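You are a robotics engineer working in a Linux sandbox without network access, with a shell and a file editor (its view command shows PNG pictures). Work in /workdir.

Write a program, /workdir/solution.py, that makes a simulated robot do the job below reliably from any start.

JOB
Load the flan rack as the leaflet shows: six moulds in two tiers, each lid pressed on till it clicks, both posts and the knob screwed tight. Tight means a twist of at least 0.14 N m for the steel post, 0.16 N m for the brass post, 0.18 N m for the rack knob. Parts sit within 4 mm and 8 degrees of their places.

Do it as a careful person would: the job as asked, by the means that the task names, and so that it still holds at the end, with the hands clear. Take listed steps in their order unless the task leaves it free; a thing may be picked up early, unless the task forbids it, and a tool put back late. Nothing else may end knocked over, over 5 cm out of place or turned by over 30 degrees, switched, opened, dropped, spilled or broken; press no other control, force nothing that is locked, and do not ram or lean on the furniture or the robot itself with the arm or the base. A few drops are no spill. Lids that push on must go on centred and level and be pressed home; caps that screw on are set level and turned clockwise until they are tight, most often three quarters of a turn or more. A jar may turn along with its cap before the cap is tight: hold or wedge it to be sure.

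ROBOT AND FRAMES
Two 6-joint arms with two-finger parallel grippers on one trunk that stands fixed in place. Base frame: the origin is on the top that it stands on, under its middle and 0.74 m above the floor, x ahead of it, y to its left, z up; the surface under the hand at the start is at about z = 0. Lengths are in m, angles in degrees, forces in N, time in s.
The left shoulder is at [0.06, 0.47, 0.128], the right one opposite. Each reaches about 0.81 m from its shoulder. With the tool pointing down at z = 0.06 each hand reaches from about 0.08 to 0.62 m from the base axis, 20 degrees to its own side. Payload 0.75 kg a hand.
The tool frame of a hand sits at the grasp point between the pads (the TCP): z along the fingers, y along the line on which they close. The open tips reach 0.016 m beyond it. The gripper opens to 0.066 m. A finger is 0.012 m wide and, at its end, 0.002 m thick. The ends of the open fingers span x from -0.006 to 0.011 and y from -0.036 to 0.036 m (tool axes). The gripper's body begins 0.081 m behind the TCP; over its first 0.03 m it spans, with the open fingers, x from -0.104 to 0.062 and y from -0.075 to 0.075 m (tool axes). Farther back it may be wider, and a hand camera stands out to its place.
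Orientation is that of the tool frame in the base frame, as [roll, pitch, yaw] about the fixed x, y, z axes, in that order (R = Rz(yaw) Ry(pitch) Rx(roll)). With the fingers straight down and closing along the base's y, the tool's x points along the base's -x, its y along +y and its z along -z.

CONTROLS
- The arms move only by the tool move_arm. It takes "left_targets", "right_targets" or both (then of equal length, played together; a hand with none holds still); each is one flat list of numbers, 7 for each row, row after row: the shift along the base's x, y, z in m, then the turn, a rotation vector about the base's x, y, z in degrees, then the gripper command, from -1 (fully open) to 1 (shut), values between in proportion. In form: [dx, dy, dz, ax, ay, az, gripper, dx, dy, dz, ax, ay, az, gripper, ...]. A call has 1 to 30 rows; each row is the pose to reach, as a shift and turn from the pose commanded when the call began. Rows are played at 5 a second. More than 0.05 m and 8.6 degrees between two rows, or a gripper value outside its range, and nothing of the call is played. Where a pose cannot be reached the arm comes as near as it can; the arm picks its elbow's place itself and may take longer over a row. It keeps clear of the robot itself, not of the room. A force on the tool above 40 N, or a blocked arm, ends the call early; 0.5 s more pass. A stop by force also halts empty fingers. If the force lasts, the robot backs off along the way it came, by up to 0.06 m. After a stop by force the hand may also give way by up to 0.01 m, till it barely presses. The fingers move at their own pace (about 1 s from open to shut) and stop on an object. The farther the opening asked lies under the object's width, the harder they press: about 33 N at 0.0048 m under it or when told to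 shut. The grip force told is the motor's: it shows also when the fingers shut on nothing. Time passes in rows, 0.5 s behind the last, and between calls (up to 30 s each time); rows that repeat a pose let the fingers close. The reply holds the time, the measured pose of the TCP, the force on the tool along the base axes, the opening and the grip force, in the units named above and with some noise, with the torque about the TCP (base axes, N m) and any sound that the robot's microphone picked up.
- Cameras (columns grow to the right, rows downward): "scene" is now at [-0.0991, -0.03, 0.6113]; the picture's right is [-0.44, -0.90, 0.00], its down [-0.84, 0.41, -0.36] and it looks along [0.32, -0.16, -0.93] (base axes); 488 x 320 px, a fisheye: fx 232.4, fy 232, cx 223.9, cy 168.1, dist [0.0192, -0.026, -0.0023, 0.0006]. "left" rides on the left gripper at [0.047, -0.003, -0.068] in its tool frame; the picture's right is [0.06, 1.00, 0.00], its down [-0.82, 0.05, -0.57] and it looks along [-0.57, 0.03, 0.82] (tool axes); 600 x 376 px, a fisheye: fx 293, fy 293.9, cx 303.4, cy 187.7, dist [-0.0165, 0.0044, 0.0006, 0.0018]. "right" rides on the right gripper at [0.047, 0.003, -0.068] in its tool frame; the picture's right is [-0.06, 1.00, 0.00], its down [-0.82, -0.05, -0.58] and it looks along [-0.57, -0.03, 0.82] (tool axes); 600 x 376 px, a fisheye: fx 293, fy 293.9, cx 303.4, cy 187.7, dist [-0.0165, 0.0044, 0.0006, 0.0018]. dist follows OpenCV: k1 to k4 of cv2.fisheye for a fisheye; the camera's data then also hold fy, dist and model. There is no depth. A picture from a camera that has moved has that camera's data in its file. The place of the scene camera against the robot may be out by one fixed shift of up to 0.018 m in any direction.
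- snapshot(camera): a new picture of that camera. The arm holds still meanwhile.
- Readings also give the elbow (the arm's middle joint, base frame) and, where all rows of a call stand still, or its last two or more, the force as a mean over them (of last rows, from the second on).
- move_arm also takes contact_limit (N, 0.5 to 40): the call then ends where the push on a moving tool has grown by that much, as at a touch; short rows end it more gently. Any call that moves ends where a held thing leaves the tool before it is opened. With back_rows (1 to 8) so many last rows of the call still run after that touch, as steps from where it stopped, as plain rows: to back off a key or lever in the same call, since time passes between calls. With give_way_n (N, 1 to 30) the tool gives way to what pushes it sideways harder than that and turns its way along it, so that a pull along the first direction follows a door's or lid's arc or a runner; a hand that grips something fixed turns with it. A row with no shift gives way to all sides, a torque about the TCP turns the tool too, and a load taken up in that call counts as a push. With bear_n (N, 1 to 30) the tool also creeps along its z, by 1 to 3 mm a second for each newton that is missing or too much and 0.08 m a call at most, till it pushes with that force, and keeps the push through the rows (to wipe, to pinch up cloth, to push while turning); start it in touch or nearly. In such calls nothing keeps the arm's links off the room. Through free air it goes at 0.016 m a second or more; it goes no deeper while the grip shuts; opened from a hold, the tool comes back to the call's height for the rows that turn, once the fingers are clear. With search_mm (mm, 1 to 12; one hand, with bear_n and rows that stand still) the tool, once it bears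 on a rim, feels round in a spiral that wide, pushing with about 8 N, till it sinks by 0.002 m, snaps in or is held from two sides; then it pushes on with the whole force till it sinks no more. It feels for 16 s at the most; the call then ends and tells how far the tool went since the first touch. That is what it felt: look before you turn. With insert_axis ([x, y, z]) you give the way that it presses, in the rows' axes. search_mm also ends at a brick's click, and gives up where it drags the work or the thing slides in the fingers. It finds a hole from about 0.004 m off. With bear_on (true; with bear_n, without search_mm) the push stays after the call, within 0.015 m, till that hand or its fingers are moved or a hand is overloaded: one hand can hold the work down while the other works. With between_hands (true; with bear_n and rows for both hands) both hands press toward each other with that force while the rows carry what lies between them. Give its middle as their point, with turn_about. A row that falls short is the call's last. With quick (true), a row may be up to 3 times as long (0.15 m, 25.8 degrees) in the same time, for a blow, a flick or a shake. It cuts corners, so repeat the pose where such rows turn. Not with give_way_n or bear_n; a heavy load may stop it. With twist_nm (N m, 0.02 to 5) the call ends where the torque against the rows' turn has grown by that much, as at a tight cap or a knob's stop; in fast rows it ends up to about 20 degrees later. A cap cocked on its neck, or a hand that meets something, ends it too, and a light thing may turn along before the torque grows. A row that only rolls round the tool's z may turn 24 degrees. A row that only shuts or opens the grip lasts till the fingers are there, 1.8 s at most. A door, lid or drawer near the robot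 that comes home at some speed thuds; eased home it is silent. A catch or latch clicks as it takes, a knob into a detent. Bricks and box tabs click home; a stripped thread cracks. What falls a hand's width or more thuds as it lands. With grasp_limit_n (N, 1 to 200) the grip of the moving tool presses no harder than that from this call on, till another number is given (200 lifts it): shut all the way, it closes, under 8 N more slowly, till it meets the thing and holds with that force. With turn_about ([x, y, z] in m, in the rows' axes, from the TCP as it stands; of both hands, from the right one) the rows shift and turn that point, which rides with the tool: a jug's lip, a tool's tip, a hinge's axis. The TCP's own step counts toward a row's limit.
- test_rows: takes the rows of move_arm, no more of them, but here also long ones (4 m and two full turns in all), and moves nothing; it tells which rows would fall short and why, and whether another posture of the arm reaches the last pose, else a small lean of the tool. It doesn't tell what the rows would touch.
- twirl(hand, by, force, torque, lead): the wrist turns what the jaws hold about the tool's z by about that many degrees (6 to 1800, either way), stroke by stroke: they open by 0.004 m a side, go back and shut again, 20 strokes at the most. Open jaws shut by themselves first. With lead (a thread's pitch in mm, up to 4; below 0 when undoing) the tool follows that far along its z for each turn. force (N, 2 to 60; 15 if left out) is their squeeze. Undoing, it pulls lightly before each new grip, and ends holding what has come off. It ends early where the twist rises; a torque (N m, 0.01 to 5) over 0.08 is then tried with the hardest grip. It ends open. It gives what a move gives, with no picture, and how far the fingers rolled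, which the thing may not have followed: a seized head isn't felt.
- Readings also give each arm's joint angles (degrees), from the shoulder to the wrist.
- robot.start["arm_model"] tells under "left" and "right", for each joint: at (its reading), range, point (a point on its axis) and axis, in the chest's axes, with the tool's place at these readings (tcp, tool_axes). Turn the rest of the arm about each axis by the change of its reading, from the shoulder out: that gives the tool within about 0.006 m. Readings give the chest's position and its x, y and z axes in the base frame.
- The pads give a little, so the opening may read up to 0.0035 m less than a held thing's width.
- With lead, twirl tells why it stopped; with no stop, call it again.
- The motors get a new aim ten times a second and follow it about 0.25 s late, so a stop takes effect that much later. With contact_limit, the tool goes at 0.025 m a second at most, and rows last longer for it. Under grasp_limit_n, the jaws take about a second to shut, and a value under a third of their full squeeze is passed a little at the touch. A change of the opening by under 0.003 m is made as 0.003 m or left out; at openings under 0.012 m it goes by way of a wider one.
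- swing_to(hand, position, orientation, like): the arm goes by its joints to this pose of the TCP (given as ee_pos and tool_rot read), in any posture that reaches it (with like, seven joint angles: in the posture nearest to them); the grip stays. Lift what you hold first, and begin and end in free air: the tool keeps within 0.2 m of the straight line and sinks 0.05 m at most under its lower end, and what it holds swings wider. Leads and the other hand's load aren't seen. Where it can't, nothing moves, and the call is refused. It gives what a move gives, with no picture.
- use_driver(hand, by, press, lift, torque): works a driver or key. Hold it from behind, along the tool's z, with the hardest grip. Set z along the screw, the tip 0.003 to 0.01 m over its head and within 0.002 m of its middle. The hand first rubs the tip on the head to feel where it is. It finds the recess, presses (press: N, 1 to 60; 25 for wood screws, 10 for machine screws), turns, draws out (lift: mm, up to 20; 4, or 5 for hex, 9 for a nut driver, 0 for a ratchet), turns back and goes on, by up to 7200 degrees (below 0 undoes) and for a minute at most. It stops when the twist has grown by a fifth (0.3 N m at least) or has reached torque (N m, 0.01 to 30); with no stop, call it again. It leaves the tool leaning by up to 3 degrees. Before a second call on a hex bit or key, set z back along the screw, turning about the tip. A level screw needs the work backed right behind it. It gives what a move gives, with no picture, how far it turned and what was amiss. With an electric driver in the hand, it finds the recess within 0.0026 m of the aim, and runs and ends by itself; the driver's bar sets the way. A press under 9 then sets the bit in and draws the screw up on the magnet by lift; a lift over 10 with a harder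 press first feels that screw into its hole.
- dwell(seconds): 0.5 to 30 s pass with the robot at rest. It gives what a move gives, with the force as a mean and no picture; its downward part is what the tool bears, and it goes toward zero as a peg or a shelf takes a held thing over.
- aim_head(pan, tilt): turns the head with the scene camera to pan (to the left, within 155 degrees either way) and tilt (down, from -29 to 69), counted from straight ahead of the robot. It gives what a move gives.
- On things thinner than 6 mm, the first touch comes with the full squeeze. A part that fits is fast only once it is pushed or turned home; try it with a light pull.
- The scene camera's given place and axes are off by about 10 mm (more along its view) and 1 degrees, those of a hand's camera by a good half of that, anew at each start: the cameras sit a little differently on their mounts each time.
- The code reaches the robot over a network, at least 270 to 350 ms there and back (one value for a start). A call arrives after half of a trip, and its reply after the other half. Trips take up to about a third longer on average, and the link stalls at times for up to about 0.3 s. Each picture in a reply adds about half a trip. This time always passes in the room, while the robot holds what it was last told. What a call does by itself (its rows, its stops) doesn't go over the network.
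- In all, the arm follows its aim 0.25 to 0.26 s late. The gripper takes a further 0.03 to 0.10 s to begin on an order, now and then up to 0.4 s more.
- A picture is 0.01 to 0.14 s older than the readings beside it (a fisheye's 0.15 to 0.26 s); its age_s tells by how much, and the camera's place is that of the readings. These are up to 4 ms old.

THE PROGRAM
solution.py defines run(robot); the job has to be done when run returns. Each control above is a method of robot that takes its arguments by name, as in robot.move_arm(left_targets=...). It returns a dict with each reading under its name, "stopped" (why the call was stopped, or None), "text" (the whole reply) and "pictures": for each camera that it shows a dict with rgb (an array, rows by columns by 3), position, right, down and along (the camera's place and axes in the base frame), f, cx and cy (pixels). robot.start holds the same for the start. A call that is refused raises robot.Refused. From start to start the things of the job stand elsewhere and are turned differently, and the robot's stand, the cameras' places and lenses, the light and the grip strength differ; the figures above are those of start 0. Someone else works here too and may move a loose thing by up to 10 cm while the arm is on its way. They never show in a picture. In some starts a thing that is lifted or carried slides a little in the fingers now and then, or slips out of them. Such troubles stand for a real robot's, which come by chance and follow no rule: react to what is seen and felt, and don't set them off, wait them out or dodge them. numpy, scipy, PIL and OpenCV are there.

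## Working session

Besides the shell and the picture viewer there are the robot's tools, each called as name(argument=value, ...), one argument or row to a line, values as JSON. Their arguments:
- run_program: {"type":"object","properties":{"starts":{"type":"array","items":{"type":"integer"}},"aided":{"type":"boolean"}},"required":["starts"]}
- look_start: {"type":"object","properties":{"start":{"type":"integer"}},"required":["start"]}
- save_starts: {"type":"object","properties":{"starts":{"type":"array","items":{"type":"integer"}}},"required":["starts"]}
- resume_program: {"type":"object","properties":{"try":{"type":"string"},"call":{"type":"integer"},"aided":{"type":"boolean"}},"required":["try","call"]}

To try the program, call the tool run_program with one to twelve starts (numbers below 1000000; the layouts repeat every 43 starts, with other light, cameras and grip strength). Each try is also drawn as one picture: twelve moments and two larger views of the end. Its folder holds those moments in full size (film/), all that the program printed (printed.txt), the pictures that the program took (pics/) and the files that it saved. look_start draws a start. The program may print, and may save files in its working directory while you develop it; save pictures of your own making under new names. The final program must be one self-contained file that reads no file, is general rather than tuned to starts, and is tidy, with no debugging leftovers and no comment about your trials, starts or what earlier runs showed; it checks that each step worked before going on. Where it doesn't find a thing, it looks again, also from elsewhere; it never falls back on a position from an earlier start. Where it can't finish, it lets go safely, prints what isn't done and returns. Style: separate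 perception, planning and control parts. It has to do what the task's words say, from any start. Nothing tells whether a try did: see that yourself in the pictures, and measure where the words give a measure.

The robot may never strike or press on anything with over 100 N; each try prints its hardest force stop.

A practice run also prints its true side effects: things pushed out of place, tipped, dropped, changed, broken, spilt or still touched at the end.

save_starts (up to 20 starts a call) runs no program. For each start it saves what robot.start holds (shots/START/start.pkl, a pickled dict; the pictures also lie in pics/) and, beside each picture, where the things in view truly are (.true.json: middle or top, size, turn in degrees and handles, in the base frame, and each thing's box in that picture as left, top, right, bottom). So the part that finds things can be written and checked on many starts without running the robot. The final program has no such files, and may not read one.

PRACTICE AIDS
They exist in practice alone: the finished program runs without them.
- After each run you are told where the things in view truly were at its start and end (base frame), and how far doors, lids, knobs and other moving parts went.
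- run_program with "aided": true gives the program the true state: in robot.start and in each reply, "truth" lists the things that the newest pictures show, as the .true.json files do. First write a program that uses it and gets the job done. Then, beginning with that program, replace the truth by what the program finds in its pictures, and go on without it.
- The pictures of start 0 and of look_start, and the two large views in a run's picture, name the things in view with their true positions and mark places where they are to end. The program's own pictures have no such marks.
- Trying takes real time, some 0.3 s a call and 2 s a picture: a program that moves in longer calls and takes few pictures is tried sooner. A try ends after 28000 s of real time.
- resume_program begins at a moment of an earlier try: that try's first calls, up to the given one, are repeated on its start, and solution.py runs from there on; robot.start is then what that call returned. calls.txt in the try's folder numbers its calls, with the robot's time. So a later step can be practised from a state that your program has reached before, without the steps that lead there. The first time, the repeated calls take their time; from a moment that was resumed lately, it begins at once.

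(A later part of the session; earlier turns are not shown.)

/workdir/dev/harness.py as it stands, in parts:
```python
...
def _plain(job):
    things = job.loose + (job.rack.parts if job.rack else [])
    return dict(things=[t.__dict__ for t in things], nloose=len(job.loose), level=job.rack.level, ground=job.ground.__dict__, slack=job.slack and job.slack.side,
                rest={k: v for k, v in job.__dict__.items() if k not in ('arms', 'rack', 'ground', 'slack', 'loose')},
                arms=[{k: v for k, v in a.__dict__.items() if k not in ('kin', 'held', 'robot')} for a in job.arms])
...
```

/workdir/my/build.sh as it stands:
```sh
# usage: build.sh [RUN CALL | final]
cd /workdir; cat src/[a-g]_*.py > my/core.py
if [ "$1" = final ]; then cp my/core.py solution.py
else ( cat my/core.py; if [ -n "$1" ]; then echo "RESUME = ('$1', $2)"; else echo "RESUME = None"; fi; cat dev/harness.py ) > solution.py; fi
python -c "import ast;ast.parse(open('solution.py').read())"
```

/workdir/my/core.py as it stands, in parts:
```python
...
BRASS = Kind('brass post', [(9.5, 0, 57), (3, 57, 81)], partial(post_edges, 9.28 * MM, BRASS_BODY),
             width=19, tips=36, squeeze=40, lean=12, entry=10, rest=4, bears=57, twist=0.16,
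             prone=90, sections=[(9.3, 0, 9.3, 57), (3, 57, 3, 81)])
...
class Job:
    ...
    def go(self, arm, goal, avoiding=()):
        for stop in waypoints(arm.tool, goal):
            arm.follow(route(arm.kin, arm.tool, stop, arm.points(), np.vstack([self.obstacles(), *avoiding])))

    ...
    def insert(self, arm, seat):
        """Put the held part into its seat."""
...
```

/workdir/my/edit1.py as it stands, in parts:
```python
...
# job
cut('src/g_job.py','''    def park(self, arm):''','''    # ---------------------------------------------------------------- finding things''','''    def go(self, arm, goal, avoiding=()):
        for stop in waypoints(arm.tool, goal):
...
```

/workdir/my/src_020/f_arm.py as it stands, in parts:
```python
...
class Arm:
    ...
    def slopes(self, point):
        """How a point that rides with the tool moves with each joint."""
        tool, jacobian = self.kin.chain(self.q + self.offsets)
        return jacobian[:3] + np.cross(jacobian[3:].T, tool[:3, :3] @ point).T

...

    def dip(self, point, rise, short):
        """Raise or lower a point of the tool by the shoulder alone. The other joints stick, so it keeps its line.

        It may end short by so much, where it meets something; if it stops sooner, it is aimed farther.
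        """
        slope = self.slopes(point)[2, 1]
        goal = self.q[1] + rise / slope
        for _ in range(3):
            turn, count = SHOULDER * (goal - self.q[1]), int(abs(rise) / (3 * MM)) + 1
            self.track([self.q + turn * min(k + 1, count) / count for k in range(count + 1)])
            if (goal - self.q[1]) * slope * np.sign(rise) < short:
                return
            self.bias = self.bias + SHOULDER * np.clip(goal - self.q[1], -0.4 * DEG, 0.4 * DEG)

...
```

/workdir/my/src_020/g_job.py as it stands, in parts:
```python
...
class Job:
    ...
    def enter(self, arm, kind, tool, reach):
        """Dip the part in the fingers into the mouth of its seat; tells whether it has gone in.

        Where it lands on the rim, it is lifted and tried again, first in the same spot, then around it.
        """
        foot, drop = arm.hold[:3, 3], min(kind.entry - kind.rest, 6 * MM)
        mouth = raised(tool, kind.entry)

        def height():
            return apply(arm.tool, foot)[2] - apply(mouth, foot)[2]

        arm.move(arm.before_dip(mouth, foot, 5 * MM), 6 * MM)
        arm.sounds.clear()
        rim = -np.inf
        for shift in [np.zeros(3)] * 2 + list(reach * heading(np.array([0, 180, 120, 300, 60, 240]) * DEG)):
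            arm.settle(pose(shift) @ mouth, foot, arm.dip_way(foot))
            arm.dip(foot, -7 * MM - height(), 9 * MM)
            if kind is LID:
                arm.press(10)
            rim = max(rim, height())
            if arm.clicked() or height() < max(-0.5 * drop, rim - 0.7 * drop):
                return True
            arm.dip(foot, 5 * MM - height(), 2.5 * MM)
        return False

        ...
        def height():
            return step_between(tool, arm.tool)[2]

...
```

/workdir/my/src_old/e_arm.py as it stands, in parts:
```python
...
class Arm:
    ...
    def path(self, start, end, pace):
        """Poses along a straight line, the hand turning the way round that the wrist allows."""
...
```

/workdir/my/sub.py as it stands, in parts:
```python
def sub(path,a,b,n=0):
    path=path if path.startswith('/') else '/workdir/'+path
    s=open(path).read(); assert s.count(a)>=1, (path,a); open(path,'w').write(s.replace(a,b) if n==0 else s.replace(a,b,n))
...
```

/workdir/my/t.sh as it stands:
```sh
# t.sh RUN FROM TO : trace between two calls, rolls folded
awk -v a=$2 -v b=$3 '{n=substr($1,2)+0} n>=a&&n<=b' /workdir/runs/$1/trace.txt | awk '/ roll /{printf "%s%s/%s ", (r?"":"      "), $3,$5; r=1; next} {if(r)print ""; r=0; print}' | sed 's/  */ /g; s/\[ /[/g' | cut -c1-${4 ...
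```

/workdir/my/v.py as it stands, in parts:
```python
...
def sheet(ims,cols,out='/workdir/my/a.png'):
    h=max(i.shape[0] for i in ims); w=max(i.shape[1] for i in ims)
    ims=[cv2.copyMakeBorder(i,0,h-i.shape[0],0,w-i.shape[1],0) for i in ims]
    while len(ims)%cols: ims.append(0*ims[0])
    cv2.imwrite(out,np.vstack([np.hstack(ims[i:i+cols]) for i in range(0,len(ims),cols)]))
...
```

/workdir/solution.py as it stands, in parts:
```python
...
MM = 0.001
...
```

```bash
cd /workdir && cat src/b_picture.py; cat my/fallen.py; cat dev/drop_test.py
```

```text
# ======================================================================================
# Perception: pictures and edge fitting
# ======================================================================================
Edges = namedtuple('Edges', 'points along outward channel sign strength')
Fit = namedtuple('Fit', 'pose support matches spread')


class Picture:
    """A fisheye picture with the pose of its camera (x right, y down, z along the view)."""

    def __init__(self, data, camera=None, joints=None, gap=None):
        self.camera, self.joints, self.gap = camera, joints, gap
        self.rgb = data['rgb'].astype(np.float32)
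        self.focal = np.array([data['f'], data.get('fy', data['f'])])
        self.centre = np.array([data['cx'], data['cy']])
        self.dist = np.array(data['dist'], float)
        axes = np.array([data['right'], data['down'], data['along']], float).T
        self.pose = pose(data['position'], Rotation.from_matrix(axes).as_matrix())
        self.channels = {}
        self.hidden = np.zeros(self.rgb.shape[:2], np.float32)

    def pixels(self, points):
        """Pixels of points given in the camera's frame."""
        radius = np.maximum(np.hypot(points[..., 0], points[..., 1]), 1e-9)
        angle = np.arctan2(radius, points[..., 2])
        bent = angle * (1 + angle ** 2 * np.polyval(self.dist[::-1], np.minimum(angle, 1.4) ** 2))
        return points[..., :2] * (bent / radius)[..., None] * self.focal + self.centre

    def project(self, points):
        return self.pixels(apply(inverse(self.pose), points))

    def channel(self, name):
        if name not in self.channels:
            red, green, blue = self.rgb.transpose(2, 0, 1)
            total = red + green + blue + 30
            self.channels[name] = {
                'colour': lambda: self.rgb,
                'light': lambda: total / 300,
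                'shade': lambda: np.log(total),
                'red': lambda: 3 * (red - green) / total,
                'yellow': lambda: (6 * green - red - 5 * blue) / total,
                'warm': lambda: 3 * (red - blue) / total,
                'lively': lambda: self.channel('shade') + self.channel('yellow'),
            }[name]()
        return self.channels[name]

    def softened(self, name):
        if (name, 'soft') not in self.channels:
            self.channels[name, 'soft'] = cv2.GaussianBlur(self.channel(name), (0, 0), 1.1)
        return self.channels[name, 'soft']

    def sample(self, image, pixels):
        grid = pixels.reshape(-1, pixels.shape[-2], 2).astype(np.float32)
        values = cv2.remap(image, grid[..., 0], grid[..., 1], cv2.INTER_LINEAR,
                           borderMode=cv2.BORDER_REPLICATE)
        return values.reshape(pixels.shape[:-1] + image.shape[2:])

    def shows(self, pixels):
        """Which pixels lie inside the lens's image and are not behind the fingers."""
        height, width = self.hidden.shape
        inside = np.all((pixels > 3) & (pixels < [width - 4, height - 4]), axis=-1)
        inside &= np.linalg.norm((pixels - self.centre) / self.focal, axis=-1) < 1.04
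        return inside & (self.sample(self.hidden, pixels) < 0.01)

    def find_edges(self, frame, edges, reach):
        """Search across each model edge; gives the pixels found, their normals and masks."""
        local = inverse(self.pose) @ frame
        at = self.pixels(apply(local, edges.points))
        along = self.pixels(apply(local, edges.points + 1e-4 * edges.along)) - at
        along /= np.linalg.norm(along, axis=1)[:, None] + 1e-12
        normal = along[:, ::-1] * [1, -1]
        outward = self.pixels(apply(local, edges.points + 1e-4 * edges.outward)) - at
        normal *= np.where((outward * normal).sum(1) < 0, -1, 1)[:, None]
        offsets = np.arange(-reach - 2, reach + 2.01, 0.5)
        grid = at[:, None] + offsets[None, :, None] * normal[:, None]
        image = self.channel(edges.channel)
        profile = sum(self.sample(image, grid + side * along[:, None])
                      for side in (-1.5, -0.5, 0.5, 1.5)) / 4
        slope = 2 * gaussian_filter1d(profile, 1.6, axis=1, order=1, mode='nearest')
        if edges.channel == 'colour':
            slope = np.linalg.norm(slope, axis=2) / (profile.mean((1, 2))[:, None] + 10)
        slope = slope * edges.sign if edges.sign else np.abs(slope)
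        merit = slope * np.exp(-0.5 * (offsets / (1.2 * reach)) ** 2)
        best = merit[:, 4:-4].argmax(1) + 4
        before, peak, after = (slope[np.arange(len(at)), best + k] for k in (-1, 0, 1))
        fine = np.clip(0.5 * (before - after) / (before - 2 * peak + after - 1e-12), -0.5, 0.5)
        found = at + (offsets[best] + 0.5 * fine)[:, None] * normal
        visible = self.shows(at)
        good = (peak >= np.maximum(before, after)) & (peak > edges.strength)
        return found, normal, visible & good & self.shows(found), visible


def circle_edges(radius, height, channel, sign, strength, count=72, centre=(0, 0)):
    outward = heading(np.arange(count) * 2 * np.pi / count)
    points = radius * outward + [centre[0], centre[1], height]
    return Edges(points, np.cross(UP, outward), outward, channel, sign, strength)


def line_edges(start, end, outward, channel, sign, strength, count=12, margin=0.1):
    start, end = np.array(start, float), np.array(end, float)
    points = start + np.linspace(margin, 1 - margin, count)[:, None] * (end - start)
    along = np.tile((end - start) / np.linalg.norm(end - start), (count, 1))
    return Edges(points, along, np.tile(outward, (count, 1)), channel, sign, strength)


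def only(edges, keep):
    return edges._replace(points=edges.points[keep], along=edges.along[keep],
                          outward=edges.outward[keep])


def facing(edges, eye):
    """How squarely each edge's outward side faces the eye, seen from above (tangent of the angle)."""
    sight = eye - edges.points
    return (sight * edges.outward).sum(1) / np.maximum(np.abs(sight[:, 2]), 1e-6)


def fit_edges(picture, model, guess, sigma, reaches, covered=None):
    """Fit a pose so that the model's edges lie on those in the picture.

    model(eye) lists the edges seen from a point in the model's frame; sigma is how far the
    pose may lie from the guess; covered(points) tells which points other parts hide.
    """
    step, to_camera = np.zeros(6), inverse(picture.pose)
    for reach in reaches:
        frame = nudged(guess, step)
        matches, visible = [], 0
        for edges in model(apply(inverse(frame), picture.pose[:3, 3])):
            if covered is not None and len(edges.points):
                edges = only(edges, ~covered(apply(frame, edges.points)))
            if len(edges.points):
                found, normal, good, shown = picture.find_edges(frame, edges, reach)
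                matches.append(np.hstack([edges.points, found, normal])[good])
                visible += shown.sum()
        if sum(map(len, matches)) < 8:
            return Fit(guess, 0.0, 0, sigma)
        points, found, normal = np.split(np.vstack(matches), [3, 5], axis=1)

        def misses(change):
            seen = picture.pixels(apply(to_camera @ nudged(guess, change), points))
            return ((seen - found) * normal).sum(1)

        for scale in np.maximum(reach * np.array([0.6, 0.35, 0.2, 0.12, 0.12]), 0.35):
            miss = misses(step)
            slopes = np.array([misses(step + 1e-6 * unit) - miss for unit in np.eye(6)]).T / 1e-6
            weight = 1 / (1 + (miss / scale) ** 2) / max(scale, 0.6) ** 2
            information = slopes.T @ (slopes * weight[:, None])
            step = step - np.linalg.solve(information + np.diag(sigma ** -2.0),
                                          slopes.T @ (weight * miss) + step / sigma ** 2)
    close = (np.abs(misses(step)) < 0.9).sum()
    spread = np.sqrt(np.diag(np.linalg.inv(information + np.diag(sigma ** -2.0))))
    return Fit(nudged(guess, step), close / max(visible, 1), close, spread)


def sigmas(flat, height, tilt, turn=1e-6):
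    return np.array([flat, flat, height, tilt, tilt, turn], float)
import sys,time; sys.path.insert(0,'/workdir/my')
from surv import *
from v import draw
ims=[]
def go(run,sn,n,kind,place,blk=True):
    R=Run(run,sn); p=R.picture(n); place=np.array(place)*MM
    B=solids_of(t for t in R.loose+R.parts if t.kind is not kind and t.kind not in(STEEL,BRASS) or (t.kind is MOULD and flat_distance(t.position,place)>.07))
    t0=time.time(); f=search_fallen(p,kind,place,B); t=Thing(kind,f.pose); a=f.pose[:3,2]
    print(run,n,kind.name,'%.1fs sup %.2f %d'%(time.time()-t0,f.support,f.matches),t.extent[0]/MM,'tilt %.0f az %.0f'%(tilt_of(f.pose)/DEG,np.arctan2(a[1],a[0])/DEG),'stud',kind in(STEEL,BRASS) and np.array([stud_shows(p,kind,B,x) for x in(f.pose,f.pose@pose(kind.bears*UP,rot([0,np.pi,0])))]))
    P=np.vstack([apply(f.pose,e.points) for e in kind.outline(f.pose)(apply(inverse(f.pose),p.pose[:3,3]))]); u=p.project(P); m=u.mean(0).astype(int); h=150 if kind.period else 75
    x0,y0=int(np.clip(m[0]-h,0,600-2*h)),int(np.clip(m[1]-h,0,376-2*h))
    ims.append(draw(p.rgb,[u],'%s:%d %.2f'%(run[-1],n,f.support),140/h,(x0,y0,x0+2*h,y0+2*h)))
if __name__=='__main__':
    go('018_start8',65,85,STEEL,(340,150,6)); go('018_start8',65,87,STEEL,(322,140,6)); go('018_start8',65,188,MOULD,(160,125,0)); go('018_start8',65,190,MOULD,(150,110,0))
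    go('018_start7',65,84,STEEL,(340,150,6)); go('018_start7',65,86,STEEL,(322,140,6)); go('018_start7',65,105,BRASS,(350,-265,6)); go('018_start7',65,107,BRASS,(350,-265,6))
    go('018_start9',65,83,STEEL,(335,87,6)); go('018_start9',65,85,STEEL,(315,87,6)); go('017_start4',864,868,COVER,(385,-420,6))
    go('019_start10',151,154,STEEL,(294,170,6)); go('019_start10',151,157,STEEL,(305,171,5)); go('019_start10',151,159,STEEL,(305,171,5)); go('019_start10',176,179,STEEL,(390,26,0)); go('019_start10',176,181,STEEL,(372,28,0)); go('019_start11',232,235,MOULD,(118,252,0)); go('019_start11',232,279,MOULD,(120,236,0))
    #go('018_start9',65,219,SHELF,(415,225,6))
    go('018_start9',65,213,STEEL,(330,-520,6)); go('018_start7',65,172,MOULD,(500,-330,0)); go('018_start7',65,105,STEEL,(300,-330,6));go('018_start8',65,188,KNOB,(140,170,0));go('018_start8',65,188,LID,(140,170,0))
    sheet(ims,6)


_MOST[0] = 11
LEAFLET[:] = [MOULD, STEEL, SHELF, BRASS, COVER, KNOB]
_DROPS = {MOULD: (62, 0.03), STEEL: (24, 0.01), BRASS: (28, 0.012), COVER: None, KNOB: (62, 0.045)}
_take = Job.take
def _dropping(job, arm, thing, target, into_seat):
    move = _take(job, arm, thing, target, into_seat)
    if thing.kind not in _DROPS: return move
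    how = _DROPS.pop(thing.kind); rng = np.random.default_rng(int(abs(job.rack.base.position[0]) * 1e6) + len(_DROPS))
    if how is None:
        other = min((t for t in job.loose if t.kind in (KNOB, LID)), key=lambda t: flat_distance(t.position, thing.position))
        way = (other.position - thing.position) * [1, 1, 0]; far = np.linalg.norm(way)
        arm.move(raised(arm.tool, 0.015)); arm.move(pose(way * (far - 0.07) / far) @ arm.tool)
        arm.aim_fingers(arm.gap + 8 * MM); arm.held = None; arm.move(raised(arm.tool, 0.004))
    else:
        arm.move(raised(arm.tool, how[1]), 20 * MM)
        for _ in range(200):
            yaw = rng.uniform(-np.pi, np.pi); axis = heading(yaw)
            if how[0] > 40: axis = arm.tool[:3, 1] * rng.choice([-1, 1])
            tool = pose(arm.tool[:3, 3] + rng.uniform(-1, 1, 3) * [0.01, 0.01, 0], rot(axis * how[0] * DEG) @ arm.tool[:3, :3])
            if np.isfinite(pose_costs(arm.kin, tool[None], arm.points(), job.obstacles(), 0.04)[0]): break
        else: return move
        if lift_needed(tool[None], hand_points(FULL_GAP), job.obstacles(), 5 * MM)[0] > 0:
            tool = raised(tool, lift_needed(tool[None], hand_points(FULL_GAP), job.obstacles(), 5 * MM)[0]); arm.move(pose(tool[:3, 3], arm.tool[:3, :3]))
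        arm.move(tool)
        arm.aim_fingers(min(arm.gap + 14 * MM, FULL_GAP)); arm.held = None; arm.move(raised(arm.tool, 0.004))
    arm.aim_fingers(FULL_GAP); arm.move(raised(arm.tool, 0.04), 10 * MM); arm.look()
    say('dropped', thing.kind.name, arm.sounds[-1:], _true_text(job, thing))
    raise Trouble('test drop')
Job.take = _dropping
```

```bash
cd /workdir && grep -h "search_fallen" runs/018_*/trace.txt runs/019_*/trace.txt runs/020_*/trace.txt | cut -c1-90 | head -60; grep -c search_fallen runs/01[89]_*/trace.txt runs/020_*/trace.txt; tail -12 runs/020_start11/trace.txt | cut -c1-200
```

```text
#154      search_fallen steel post shot 154 sup 0.52 62 d [ 54.2 -13.4   8.2] [-32.6 -91.4
#157      search_fallen steel post shot 157 sup 0.54 64 d [ 41.1 -17.6   9.1] [-31.8 -85.8
#179      search_fallen steel post shot 179 sup 0.57 69 d [-20.4 -43.5   7.2] [-93.8   3.9
#181      search_fallen steel post shot 181 sup 0.45 50 d [ -0.5 -44.5   8.2] [-94.2  -2.4
#378      search_fallen steel post shot 378 sup 0.48 59 d [-43.6  33.1   9.3] [90.6  1.4 -
#235      search_fallen steel post shot 235 sup 0.63 36 d [  2.6 -52.3   9.5] [-94.5 -17.5
#279      search_fallen steel post shot 279 sup 0.32 30 d [-40.5  -6.1   7.3] [-33.3  78. 
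#371      search_fallen steel post shot 371 sup 0.35 31 d [-39.8  -0.5  11.3] [-15.2  89.2
#417      search_fallen steel post shot 417 sup 0.34 31 d [-42.3  -0.5   8.4] [-17.5  83.3
#461      search_fallen steel post shot 461 sup 0.42 33 d [ 27.2 -14.4   7.4] [-60.3 -72.4
#505      search_fallen steel post shot 505 sup 0.21 11 d [ 67.1  54.4   9.6] [ 34.6 -82.4
#549      search_fallen steel post shot 549 sup 0.30 27 d [-37.2  -7.7   6.8] [-39.9  78.5
#595      search_fallen steel post shot 595 sup 0.85 76 d [ 22.9 -18.7   9.5] [-52.7 -72.1
#639      search_fallen steel post shot 639 sup 0.47 33 d [ 25.9 -47.4  10.2] [-93.5 -21.3
#229      search_fallen steel post shot 229 sup 0.46 57 d [-33.8  17.2   6.8] [ 30.6  86.4
#231      search_fallen steel post shot 231 sup 0.49 56 d [-45.6  14.8  10.4] [ 29.3  84. 
#566      search_fallen brass post shot 566 sup 0.44 48 d [ 59.4 -47.6   9.3] [-63.5 -70.4
#156      search_fallen steel post shot 156 sup 0.67 80 d [ 28.2  24.5  10.1] [ 59.3 -71. 
#159      search_fallen steel post shot 159 sup 0.75 95 d [ 33.7  27.5   8.7] [ 56.8 -67.7
#642      search_fallen cover shot 642 sup 0.72 142 d [-9.2 -1.2 15. ] [11.  -2.6 -2.1]
#777      search_fallen knob shot 777 sup 0.53 50 d [  9.7  10.1   9.7] [ 61.4 -34.6   2.2
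#780      search_fallen knob shot 780 sup 0.48 46 d [  4.9  12.1  15.5] [ 66.2 -25.6  -3.4
runs/018_start7/trace.txt:0
runs/018_start8/trace.txt:0
runs/018_start9/trace.txt:0
runs/019_start10/trace.txt:5
runs/019_start11/trace.txt:9
runs/020_start11/trace.txt:3
runs/020_start12/trace.txt:5
  File "solution.py", line 2138, in work
    self.step()
    ~~~~~~~~~^^
  File "solution.py", line 2237, in outer
    if before: before(self, *a, **kw)
               ~~~~~~^^^^^^^^^^^^^^^^
  File "solution.py", line 2291, in _step
    with gzip.open('state_%d.pkl' % REC.n, 'wb') as f: _P(f).dump(_plain(s))
                                                       ~~~~~~~~~~^^^^^^^^^^^
_pickle.PicklingError: Can't pickle <class '<run_path>.Thing'>: import of module '<run_path>' failed

#608 end t 1215 cpu 115
```

```bash
cd /workdir && sed -i "s/'slack', 'loose')}/'slack', 'loose', 'missed')}/" dev/harness.py && sh my/build.sh && cat > my/fb.py <<'E'
import sys; sys.path.insert(0,'/workdir/my')
from fallen import *
import core
orig=BRASS.side_edges
def both(eye):
    E=orig(eye); return [e._replace(channel='yellow',sign=-1,strength=.04) for e in E[:4]]+E[4:]
for f in (orig,both):
    BRASS.side_edges=f
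    go('018_start7',65,105,BRASS,(350,-265,6)); go('018_start7',65,107,BRASS,(350,-265,6)); go('020_start11',563,566,BRASS,tuple(float(x) for x in sys.argv[1:4]))
sheet(ims,3)
E
sh my/t.sh 020_start11 555 570 230; cat my/surv.py
```

```text
#562 sight_rack rack shot 550 sup 0.80 333 d [-0.9 0.5 -0.5] [-0.2 -0.1 0.1]
#562 sight_rack rack shot 552 sup 0.76 308 d [-1.7 2. 1.5] [0.2 -0.2 0. ]
#562 sight_rack rack shot 531 sup 0.66 168 d [0.2 -0.5 2. ] [0. -0.1 0.6]
#562 stock cover [420. -414. 6.]; mould [476. 104. 6.]; mould [304. 104. 6.]; mould [244. 354. 6.]; mould [238. 164. 6.]; lid [306. -232. 6.]; lid [478. -232. 6.]; lid [394. -224. 6.]; lid [266. -384. 6.]; lid [242. -292. 6.]; lid
#562 === t 1101 cpu 97 put on a brass post 3
#562 choose right brass post at [342. -326. 6.] lean 0 yaw 30 cost 0 spot None seat [302. -67.1 95.2]
#564 sight_rack rack shot 564 sup 0.80 276 d [0.8 -0.5 0.3] [0.2 0.1 -0.1]
#564 preview seat shift [0. -0. -0.]
#566 sight brass post shot 566 sup 0.21 22 d [-5. 3.2 -6.1] [0.1 -0.1 0. ]
#566 search_fallen brass post shot 566 sup 0.44 48 d [59.4 -47.6 9.3] [-63.5 -70.4 1.3]
#566 !! Trouble: the brass post is not where it was seen.
"""Rebuild the pictures of a survey that ended at call n."""
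import sys; sys.path.insert(0,'/workdir/my')
from v import load,data_of,sheet
from core import *
import gzip,pickle
np.set_printoptions(precision=1,suppress=True,linewidth=200,sign=' ')
KINDS={k.name:k for k in list(STOCK)+[BASE]}
class U(pickle.Unpickler):
    def persistent_load(s,i): return None if i[0]=='robot' else KINDS[i[1]]
    def find_class(s,m,n):
        import core
        return getattr(core,n) if hasattr(core,n) and not m.startswith('numpy') else super().find_class(m,n)
def state(run,n): return U(gzip.open('/workdir/runs/%s/state_%d.pkl'%(run,n))).load()
class Run:
    def __init__(s,run,n):
        s.L,s.C=load(run); st=s.L[0]['r']; s.S=state(run,n)
        s.K={k:Kinematics(st['arm_model'][k],np.array(st['chest position'])) for k in('left','right')}
        s.A={a['side']:a for a in s.S['arms']}
        s.things=[Thing(t['kind'],t['pose']) for t in s.S['things']]; s.loose,s.parts=s.things[:s.S['nloose']],s.things[s.S['nloose']:]
    def picture(s,n):
        side=s.C[n]['kw']['camera']; m=max(k for k in s.C if k<n and s.C[k].get('r') and side+'_ee_pos' in s.C[k]['r'] and s.C[k]['name']!='snapshot' and (side+'_targets' in s.C[k]['kw'] or s.C[k]['kw'].get('hand')==side))
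        r=s.C[m]['r']; kin=s.K[side]; seed=np.array(r[side+'_joint angles'])[Kinematics.JOINTS]*DEG
        q=kin.solve(pose(r[side+'_ee_pos'],Rotation.from_euler('xyz',r[side+'_tool_rot'],degrees=True).as_matrix()),seed)
        p=Picture(data_of(s.C,n),side,q,r[side+'_finger_gap']); p.tool=kin.forward(q+s.A[side]['offsets']); p.pose=p.tool@s.A[side]['mount']; hide_fingers(p,p.tool,p.gap); p.shot=n
        return p
    def shots(s,a,b): return [n for n in range(a,b+1) if n in s.C and s.C[n]['name']=='snapshot']
    def survey(s,n,count=14): return [s.picture(k) for k in s.shots(1,n)[-count:]]
    def truth(s,n):
        T={}
        for k in range(1,n+1):
            ts=(s.C.get(k,{}).get('r') or {}).get('truth',[])
            for name in {t['name'] for t in ts}: T[name]=[t for t in ts if t['name']==name]
        return T
```

```bash
cd /workdir && ls runs/020_start11/state_* ; sed -i "s/'020_start11',563/'020_start11',562/" my/fb.py; python my/fb.py 342 -326 6
```

```text
runs/020_start11/state_122.pkl
runs/020_start11/state_141.pkl
runs/020_start11/state_170.pkl
runs/020_start11/state_226.pkl
runs/020_start11/state_229.pkl
runs/020_start11/state_248.pkl
runs/020_start11/state_268.pkl
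runs/020_start11/state_289.pkl
runs/020_start11/state_385.pkl
runs/020_start11/state_502.pkl
runs/020_start11/state_562.pkl
runs/020_start11/state_608.pkl
runs/020_start11/state_65.pkl
018_start7 105 brass post 6.8s sup 0.49 57 [ 336.8 -263.7    6.1] tilt 91 az -141 stud [ 4.2  1.8]
018_start7 107 brass post 6.5s sup 0.56 58 [ 348.9 -254.2    6.8] tilt 89 az 38 stud [ 0. -1.]
020_start11 566 brass post 6.4s sup 0.44 48 [ 371.  -347.     5.8] tilt 95 az 139 stud [ 5.  -1.8]
018_start7 105 brass post 5.9s sup 0.45 36 [ 344.8 -255.9    1.1] tilt 95 az -142 stud [ 4.7  0. ]
018_start7 107 brass post 5.9s sup 0.53 47 [ 350.4 -248.6   -6.4] tilt 82 az 35 stud [ 0.  -1.6]
020_start11 566 brass post 5.9s sup 0.48 54 [ 373.6 -349.4    3.6] tilt 92 az -41 stud [ 4.9 -2.4]
```

View /workdir/my/a.png

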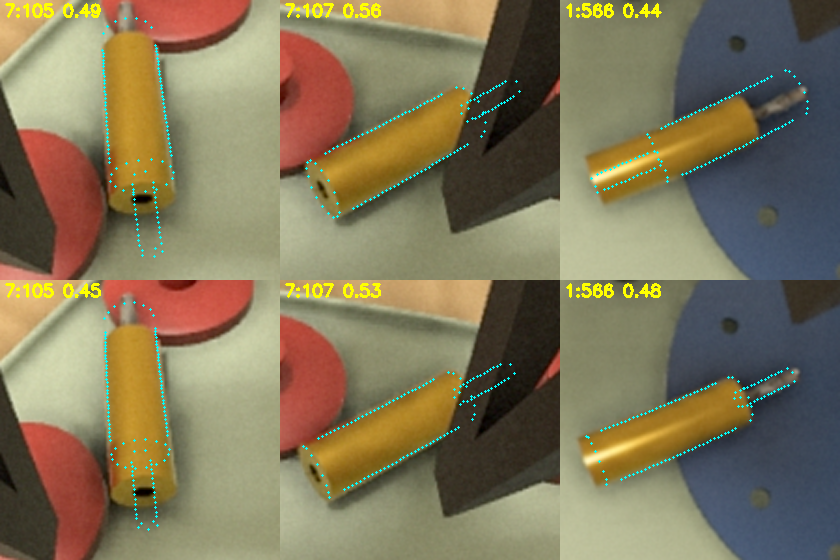

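```bash
cd /workdir && cat > /tmp/e.py <<'E'
import sys; sys.path.insert(0,'my')
from sub import sub
sub('src/f_arm.py','''    def dip(self, point, rise, short):
''','''    def give(self, point, force):
        """How far the shoulder lets a point of the tool yield to this force from below."""
        return force * self.slopes(point)[2, 1] ** 2 / self.STIFFNESS[1]

    def dip(self, point, rise, short):
''')
sub('src/g_job.py','''        rim = -np.inf
''','''        rim, depth = -np.inf, max(arm.give(foot, 9), 7 * MM)
''')
sub('src/g_job.py','''arm.dip(foot, -7 * MM - height(), 9 * MM)''','''arm.dip(foot, -depth - height(), depth + 2 * MM)''')
E
python /tmp/e.py && sh my/build.sh && python my/dry.py 0 3 | tail -30 && tail -3 solution.py
```

```text
0 cpu 12 t 853 moL*0/0 moR0/0 moL0/0 moL12/40 liR0/76 liR0/76 liR0/76 stL*0/0 stR0/38 shL12/48 brR0/0 moL*0/0 moR0/1 moL0/4 moL*0/0 moR0/0 liR0/76 liR0/79 liR0/87 coR0/5 knR0/0
3 cpu 13 t 906 moR16/48 moL*0/0 moR0/0 moL4/12 liR4/88 liR0/76 liR0/76 stL*0/0 stR0/39 shL*0/0 shR0/6 brR0/1 moL*0/0 moR8/47 moL*0/0 moR0/0 moL8/32 liR8/111 liR0/79 liR8/102 coR0/8 knR0/12
    except Exception: say(traceback.format_exc()); builtins.print(traceback.format_exc()[-600:])
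    finally:
        say('end t %.0f cpu %.0f' % (REC.t, time.process_time())); LOGF.close(); TRACE.close()
```

run_program(
  starts=[4,8,9,10,13,14],
  aided=true,
)

```text
start 4: the program ran to its end; ended at 2269 s after 1167 calls; force stops 0; side effects: none; picture: runs/021_start4/film.png
truly, at the start (base frame, m): flan rack base middle [0.322, -0.122, 0.013], turned -99.0 degrees; flan mould middle [0.103, 0.187, 0.021], turned 84.0 degrees; flan mould middle [0.233, 0.223, 0.027], turned 69.0 degrees; flan mould middle [0.221, 0.105, 0.027], turned -118.0 degrees; flan mould middle [0.298, 0.05, 0.027], turned -90.0 degrees; flan mould middle [0.457, 0.043, 0.027], turned -120.0 degrees; flan mould middle [0.545, 0.17, 0.021], turned 175.0 degrees; rack shelf middle [0.406, 0.232, 0.013], turned -90.0 degrees; rack cover middle [0.406, -0.472, 0.013], turned -90.0 degrees; mould lid middle [0.233, -0.53, 0.017], turned -90.0 degrees; mould lid middle [0.233, -0.44, 0.017], turned -90.0 degrees; mould lid middle [0.127, -0.298, 0.011], turned 1.0 degrees; mould lid middle [0.298, -0.29, 0.017], turned -90.0 degrees; mould lid middle [0.384, -0.29, 0.017], turned -90.0 degrees; mould lid middle [0.468, -0.29, 0.017], turned -90.0 degrees; steel post middle [0.312, 0.118, 0.052], turned -90.0 degrees
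truly, at the end (base frame, m): flan rack base middle [0.322, -0.122, 0.013], turned -99.0 degrees; flan mould middle [0.266, -0.114, 0.035], turned 68.0 degrees; flan mould middle [0.357, -0.08, 0.106], turned 50.0 degrees; flan mould middle [0.357, -0.078, 0.035], turned -99.0 degrees; flan mould middle [0.267, -0.113, 0.106], turned 166.0 degrees; rack shelf middle [0.321, -0.123, 0.089], turned -100.0 degrees; rack cover middle [0.322, -0.122, 0.16], turned -1.0 degrees; mould lid middle [0.357, -0.078, 0.062], turned -59.0 degrees; mould lid middle [0.357, -0.08, 0.132], turned -28.0 degrees; mould lid middle [0.341, -0.176, 0.132], turned -50.0 degrees; mould lid middle [0.266, -0.114, 0.062], turned -54.0 degrees; mould lid middle [0.267, -0.113, 0.132], turned -60.0 degrees; steel post middle [0.322, -0.122, 0.06], turned -68.0 degrees; brass post middle [0.322, -0.122, 0.136], turned 149.0 degrees; rack knob middle [0.283, -0.071, 0.17], turned -104.0 degrees; yellow t-shirt middle [0.391, 0.468, 0.037], its own corners (two of the hem, then the upper outer ends) [[0.388, 0.472, 0.029], [0.397, 0.463, 0.006], [0.412, 0.537, 0.006], [0.402, 0.388, 0.026]], the middle of its top edge [0.453, 0.472, 0.01], 21% lying open
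#65 Trouble: the shelf does not show well enough.
#755 Trouble: the fingers do not get round the mould.
#1031 Trouble: the knob does not show on its stud.
#1077 Trouble: the knob does not show on its stud.
#1122 Trouble: the knob does not show on its stud.
#1167 Trouble: the knob does not show on its stud.
ve exception, another exception occurred:

Traceback (most recent call last):
  File "solution.py", line 2331, in run
    try: _job(REC)
         ~~~~^^^^^
  File "solution.py", line 2158, in run
    job.work()
    ~~~~~~~~^^
  File "solution.py", line 2242, in outer
    r = inner(self, *a, **kw)
  File "solution.py", line 2145, in work
    print('Trouble: %s.' % trouble)
    ~~~~~^^^^^^^^^^^^^^^^^^^^^^^^^^
  File "solution.py", line 2192, in print
    if len(_TROUBLES) > _MOST[0]: raise RuntimeError('enough')
                                  ^^^^^^^^^^^^^^^^^^^^^^^^^^^^
RuntimeError: enough

start 8: the program ran to its end; ended at 1930 s after 1078 calls; force stops 0; side effects: none; picture: runs/021_start8/film.png
truly, at the start (base frame, m): flan rack base middle [0.287, -0.082, 0.013], turned -180.0 degrees; flan mould middle [0.072, 0.225, 0.021], turned 112.0 degrees; flan mould middle [0.251, 0.268, 0.027], turned 53.0 degrees; flan mould middle [0.163, 0.169, 0.021], turned -25.0 degrees; flan mould middle [0.292, 0.084, 0.027], turned -64.0 degrees; flan mould middle [0.384, 0.1, 0.027], turned -90.0 degrees; flan mould middle [0.468, 0.1, 0.027], turned -90.0 degrees; rack shelf middle [0.406, 0.282, 0.013], turned -90.0 degrees; rack cover middle [0.406, -0.422, 0.013], turned -90.0 degrees; mould lid middle [0.233, -0.48, 0.017], turned -90.0 degrees; mould lid middle [0.233, -0.39, 0.017], turned -90.0 degrees; mould lid middle [0.126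, -0.273, 0.011], turned -5.0 degrees; mould lid middle [0.298, -0.24, 0.017], turned -90.0 degrees; mould lid middle [0.384, -0.24, 0.017], turned -90.0 degrees; mould lid middle [0.468, -0.24, 0.017], turned -90.0 degrees; steel post middle [0.312, 0.168, 0.052], turned -90.0 degrees
truly, at the end (base frame, m): flan rack base middle [0.287, -0.082, 0.013], turned -180.0 degrees; flan mould middle [0.333, -0.112, 0.106], turned 48.0 degrees; flan mould middle [0.29, -0.026, 0.106], turned 34.0 degrees; flan mould middle [0.287, -0.026, 0.035], turned -27.0 degrees; flan mould middle [0.335, -0.109, 0.035], turned -84.0 degrees; flan mould middle [0.238, -0.111, 0.035], turned -109.0 degrees; flan mould middle [0.237, -0.106, 0.106], turned -173.0 degrees; rack shelf middle [0.286, -0.081, 0.089], turned 176.0 degrees; rack cover middle [0.287, -0.081, 0.16], turned -31.0 degrees; mould lid middle [0.333, -0.112, 0.132], turned -66.0 degrees; mould lid middle [0.287, -0.026, 0.062], turned -50.0 degrees; mould lid middle [0.238, -0.111, 0.062], turned -42.0 degrees; mould lid middle [0.237, -0.106, 0.132], turned -26.0 degrees; brass post middle [0.287, -0.082, 0.136], turned 140.0 degrees; rack knob middle [0.287, -0.082, 0.181], turned -67.0 degrees; lid tray middle [0.348, -0.36, 0.006], turned -90.0 degrees
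#779 Trouble: the lid is not where it was seen.
#1078 The rack is loaded.

start 9: the program ran to its end; ended at 1682 s after 983 calls; force stops 0; side effects: none; picture: runs/021_start9/film.png
truly, at the start (base frame, m): flan rack base middle [0.227, -0.129, 0.013], turned -97.0 degrees; flan mould middle [0.234, 0.195, 0.027], turned -178.0 degrees; flan mould middle [0.14, 0.2, 0.021], turned 123.0 degrees; flan mould middle [0.233, 0.11, 0.027], turned -90.0 degrees; flan mould middle [0.298, 0.05, 0.027], turned -90.0 degrees; flan mould middle [0.384, 0.05, 0.027], turned -90.0 degrees; flan mould middle [0.46, 0.085, 0.027], turned 1.0 degrees; rack shelf middle [0.406, 0.232, 0.013], turned -90.0 degrees; rack cover middle [0.406, -0.472, 0.013], turned -90.0 degrees; mould lid middle [0.233, -0.53, 0.017], turned -90.0 degrees; mould lid middle [0.233, -0.44, 0.017], turned -90.0 degrees; mould lid middle [0.054, -0.31, 0.011], turned -65.0 degrees; mould lid middle [0.298, -0.29, 0.017], turned -90.0 degrees; mould lid middle [0.384, -0.29, 0.017], turned -90.0 degrees; mould lid middle [0.468, -0.29, 0.017], turned -90.0 degrees; steel post middle [0.312, 0.118, 0.052], turned -90.0 degrees
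truly, at the end (base frame, m): flan rack base middle [0.227, -0.129, 0.013], turned -97.0 degrees; flan mould middle [0.171, -0.122, 0.035], turned 166.0 degrees; flan mould middle [0.26, -0.085, 0.106], turned 117.0 degrees; flan mould middle [0.249, -0.18, 0.035], turned -109.0 degrees; flan mould middle [0.26, -0.084, 0.035], turned -78.0 degrees; flan mould middle [0.249, -0.182, 0.106], turned -87.0 degrees; flan mould middle [0.172, -0.122, 0.106], turned -97.0 degrees; rack shelf middle [0.227, -0.13, 0.089], turned -97.0 degrees; rack cover middle [0.227, -0.13, 0.16], turned -35.0 degrees; mould lid middle [0.26, -0.084, 0.062], turned -27.0 degrees; mould lid middle [0.249, -0.18, 0.062], turned -59.0 degrees; mould lid middle [0.172, -0.122, 0.132], turned -155.0 degrees; mould lid middle [0.171, -0.122, 0.062], turned -34.0 degrees; mould lid middle [0.249, -0.182, 0.132], turned -29.0 degrees; steel post middle [0.227, -0.129, 0.06], turned -83.0 degrees; brass post middle [0.227, -0.129, 0.136], turned -147.0 degrees
#983 The rack is loaded.

start 10: the program ran to its end; ended at 2013 s after 1076 calls; force stops 0; side effects: none; picture: runs/021_start10/film.png
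truly, at the start (base frame, m): flan rack base middle [0.291, -0.072, 0.013], turned 104.0 degrees; flan mould middle [0.233, 0.34, 0.027], turned -90.0 degrees; flan mould middle [0.123, 0.229, 0.021], turned -59.0 degrees; flan mould middle [0.233, 0.199, 0.027], turned -21.0 degrees; flan mould middle [0.298, 0.1, 0.027], turned -90.0 degrees; flan mould middle [0.384, 0.1, 0.027], turned -90.0 degrees; flan mould middle [0.468, 0.1, 0.027], turned -90.0 degrees; rack shelf middle [0.406, 0.282, 0.013], turned -90.0 degrees; rack cover middle [0.406, -0.422, 0.013], turned -90.0 degrees; mould lid middle [0.254, -0.471, 0.017], turned 93.0 degrees; mould lid middle [0.233, -0.39, 0.017], turned -90.0 degrees; mould lid middle [0.131, -0.296, 0.011], turned -8.0 degrees; mould lid middle [0.298, -0.24, 0.017], turned -90.0 degrees; mould lid middle [0.384, -0.24, 0.017], turned -90.0 degrees; mould lid middle [0.468, -0.24, 0.017], turned -90.0 degrees; steel post middle [0.312, 0.168, 0.052], turned -90.0 degrees
truly, at the end (base frame, m): flan rack base middle [0.291, -0.072, 0.013], turned 104.0 degrees; flan mould middle [0.345, -0.058, 0.035], turned -28.0 degrees; flan mould middle [0.252, -0.032, 0.035], turned -94.0 degrees; flan mould middle [0.346, -0.058, 0.106], turned -154.0 degrees; flan mould middle [0.252, -0.032, 0.106], turned -145.0 degrees; rack shelf middle [0.292, -0.072, 0.089], turned -135.0 degrees; rack cover middle [0.292, -0.071, 0.16], turned -37.0 degrees; mould lid middle [0.345, -0.058, 0.062], turned 147.0 degrees; mould lid middle [0.346, -0.058, 0.132], turned -67.0 degrees; mould lid middle [0.277, -0.126, 0.132], turned -117.0 degrees; mould lid middle [0.252, -0.032, 0.062], turned -55.0 degrees; mould lid middle [0.252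, -0.032, 0.132], turned -7.0 degrees; steel post middle [0.291, -0.072, 0.06], turned -111.0 degrees; brass post middle [0.291, -0.072, 0.136], turned -60.0 degrees; rack knob middle [0.262, -0.01, 0.17], turned -130.0 degrees; yellow t-shirt middle [0.391, 0.518, 0.037], its own corners (two of the hem, then the upper outer ends) [[0.388, 0.522, 0.029], [0.397, 0.513, 0.006], [0.413, 0.587, 0.006], [0.402, 0.438, 0.026]], the middle of its top edge [0.453, 0.522, 0.01], 21% lying open
#69 Trouble: the mould is not where it was seen.
#895 Trouble: the knob does not show on its stud.
#941 Trouble: the knob does not show on its stud.
#986 Trouble: the knob does not show on its stud.
#1031 Trouble: the knob does not show on its stud.
#1076 Trouble: the knob does not show on its stud.
ve exception, another exception occurred:

Traceback (most recent call last):
  File "solution.py", line 2331, in run
    try: _job(REC)
         ~~~~^^^^^
  File "solution.py", line 2158, in run
    job.work()
    ~~~~~~~~^^
  File "solution.py", line 2242, in outer
    r = inner(self, *a, **kw)
  File "solution.py", line 2145, in work
    print('Trouble: %s.' % trouble)
    ~~~~~^^^^^^^^^^^^^^^^^^^^^^^^^^
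  File "solution.py", line 2192, in print
    if len(_TROUBLES) > _MOST[0]: raise RuntimeError('enough')
                                  ^^^^^^^^^^^^^^^^^^^^^^^^^^^^
RuntimeError: enough

start 13: the program ran to its end; ended at 2080 s after 1166 calls; force stops 0; side effects: none; picture: runs/021_start13/film.png
truly, at the start (base frame, m): flan rack base middle [0.303, -0.081, 0.013], turned -90.0 degrees; flan mould middle [0.233, 0.34, 0.027], turned -90.0 degrees; flan mould middle [0.249, 0.212, 0.027], turned -143.0 degrees; flan mould middle [0.148, 0.225, 0.021], turned 46.0 degrees; flan mould middle [0.298, 0.1, 0.027], turned -90.0 degrees; flan mould middle [0.376, 0.085, 0.027], turned 53.0 degrees; flan mould middle [0.468, 0.1, 0.027], turned -90.0 degrees; rack shelf middle [0.406, 0.282, 0.013], turned -90.0 degrees; rack cover middle [0.406, -0.422, 0.013], turned -90.0 degrees; mould lid middle [0.266, -0.471, 0.017], turned -73.0 degrees; mould lid middle [0.233, -0.39, 0.017], turned -90.0 degrees; mould lid middle [0.142, -0.204, 0.011], turned -150.0 degrees; mould lid middle [0.298, -0.24, 0.017], turned -90.0 degrees; mould lid middle [0.384, -0.24, 0.017], turned -90.0 degrees; mould lid middle [0.468, -0.24, 0.017], turned -90.0 degrees; steel post middle [0.312, 0.168, 0.052], turned -90.0 degrees
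truly, at the end (base frame, m): flan rack base middle [0.303, -0.081, 0.013], turned -90.0 degrees; flan mould middle [0.332, -0.13, 0.106], turned -121.0 degrees; flan mould middle [0.248, -0.081, 0.106], turned -142.0 degrees; flan mould middle [0.331, -0.033, 0.035], turned 58.0 degrees; flan mould middle [0.247, -0.081, 0.035], turned -99.0 degrees; flan mould middle [0.331, -0.129, 0.035], turned -8.0 degrees; flan mould middle [0.332, -0.033, 0.106], turned -120.0 degrees; rack shelf middle [0.304, -0.081, 0.089], turned 149.0 degrees; rack cover middle [0.303, -0.082, 0.16], turned -59.0 degrees; mould lid middle [0.247, -0.081, 0.062], turned -41.0 degrees; mould lid middle [0.331, -0.129, 0.062], turned -171.0 degrees; mould lid middle [0.248, -0.081, 0.132], turned -83.0 degrees; mould lid middle [0.332, -0.13, 0.132], turned -53.0 degrees; steel post middle [0.303, -0.081, 0.06], turned -76.0 degrees; brass post middle [0.303, -0.081, 0.136], turned -71.0 degrees; rack knob middle [0.303, -0.081, 0.181], turned -73.0 degrees
#478 Trouble: the shelf does not go into its seat.
#1166 The rack is loaded.

start 14: the program ran to its end; ended at 2622 s after 1368 calls; force stops 0; side effects: none; picture: runs/021_start14/film.png
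truly, at the start (base frame, m): flan rack base middle [0.374, -0.065, 0.013], turned 90.0 degrees; flan mould middle [0.233, 0.34, 0.027], turned -90.0 degrees; flan mould middle [0.233, 0.25, 0.027], turned -90.0 degrees; flan mould middle [0.215, 0.172, 0.027], turned 174.0 degrees; flan mould middle [0.298, 0.1, 0.027], turned -90.0 degrees; flan mould middle [0.384, 0.1, 0.027], turned -90.0 degrees; flan mould middle [0.468, 0.1, 0.027], turned -90.0 degrees; rack shelf middle [0.38, 0.284, 0.013], turned -90.0 degrees; rack cover middle [0.406, -0.422, 0.013], turned -90.0 degrees; mould lid middle [0.224, -0.486, 0.017], turned -179.0 degrees; mould lid middle [0.233, -0.39, 0.017], turned -90.0 degrees; mould lid middle [0.121, -0.27, 0.011], turned 43.0 degrees; mould lid middle [0.298, -0.24, 0.017], turned -90.0 degrees; mould lid middle [0.384, -0.24, 0.017], turned -90.0 degrees; mould lid middle [0.468, -0.24, 0.017], turned -90.0 degrees; steel post middle [0.312, 0.168, 0.052], turned -90.0 degrees
truly, at the end (base frame, m): flan rack base middle [0.374, -0.064, 0.013], turned 90.0 degrees; flan mould middle [0.351, -0.014, 0.106], turned -106.0 degrees; flan mould middle [0.346, -0.113, 0.035], turned -130.0 degrees; flan mould middle [0.346, -0.016, 0.035], turned 173.0 degrees; flan mould middle [0.43, -0.065, 0.035], turned -142.0 degrees; flan mould middle [0.342, -0.11, 0.106], turned -177.0 degrees; rack shelf middle [0.375, -0.064, 0.089], turned -155.0 degrees; rack cover middle [0.373, -0.065, 0.16], turned -62.0 degrees; mould lid middle [0.342, -0.11, 0.132], turned -128.0 degrees; mould lid middle [0.346, -0.016, 0.062], turned -53.0 degrees; mould lid middle [0.43, -0.065, 0.062], turned 22.0 degrees; mould lid middle [0.43, -0.07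, 0.132], turned -135.0 degrees; mould lid middle [0.346, -0.113, 0.062], turned -79.0 degrees; steel post middle [0.374, -0.064, 0.06], turned 96.0 degrees; rack knob middle [0.374, -0.064, 0.181], turned -72.0 degrees; lid tray middle [0.348, -0.36, 0.006], turned -90.0 degrees
#67 Trouble: the mould is not where it was seen.
#546 Trouble: the right arm was stopped: stopped in row 6 (right hand): the held thing left the tool; the commanded pose is now the measured one.
#607 Trouble: the right arm was stopped: stopped in row 5 (right hand): the held thing left the tool; the commanded pose is now the measured one.
#666 Trouble: the right arm was stopped: stopped in row 6 (right hand): the held thing left the tool; the commanded pose is now the measured one.
#1368 The rack is loaded.
```

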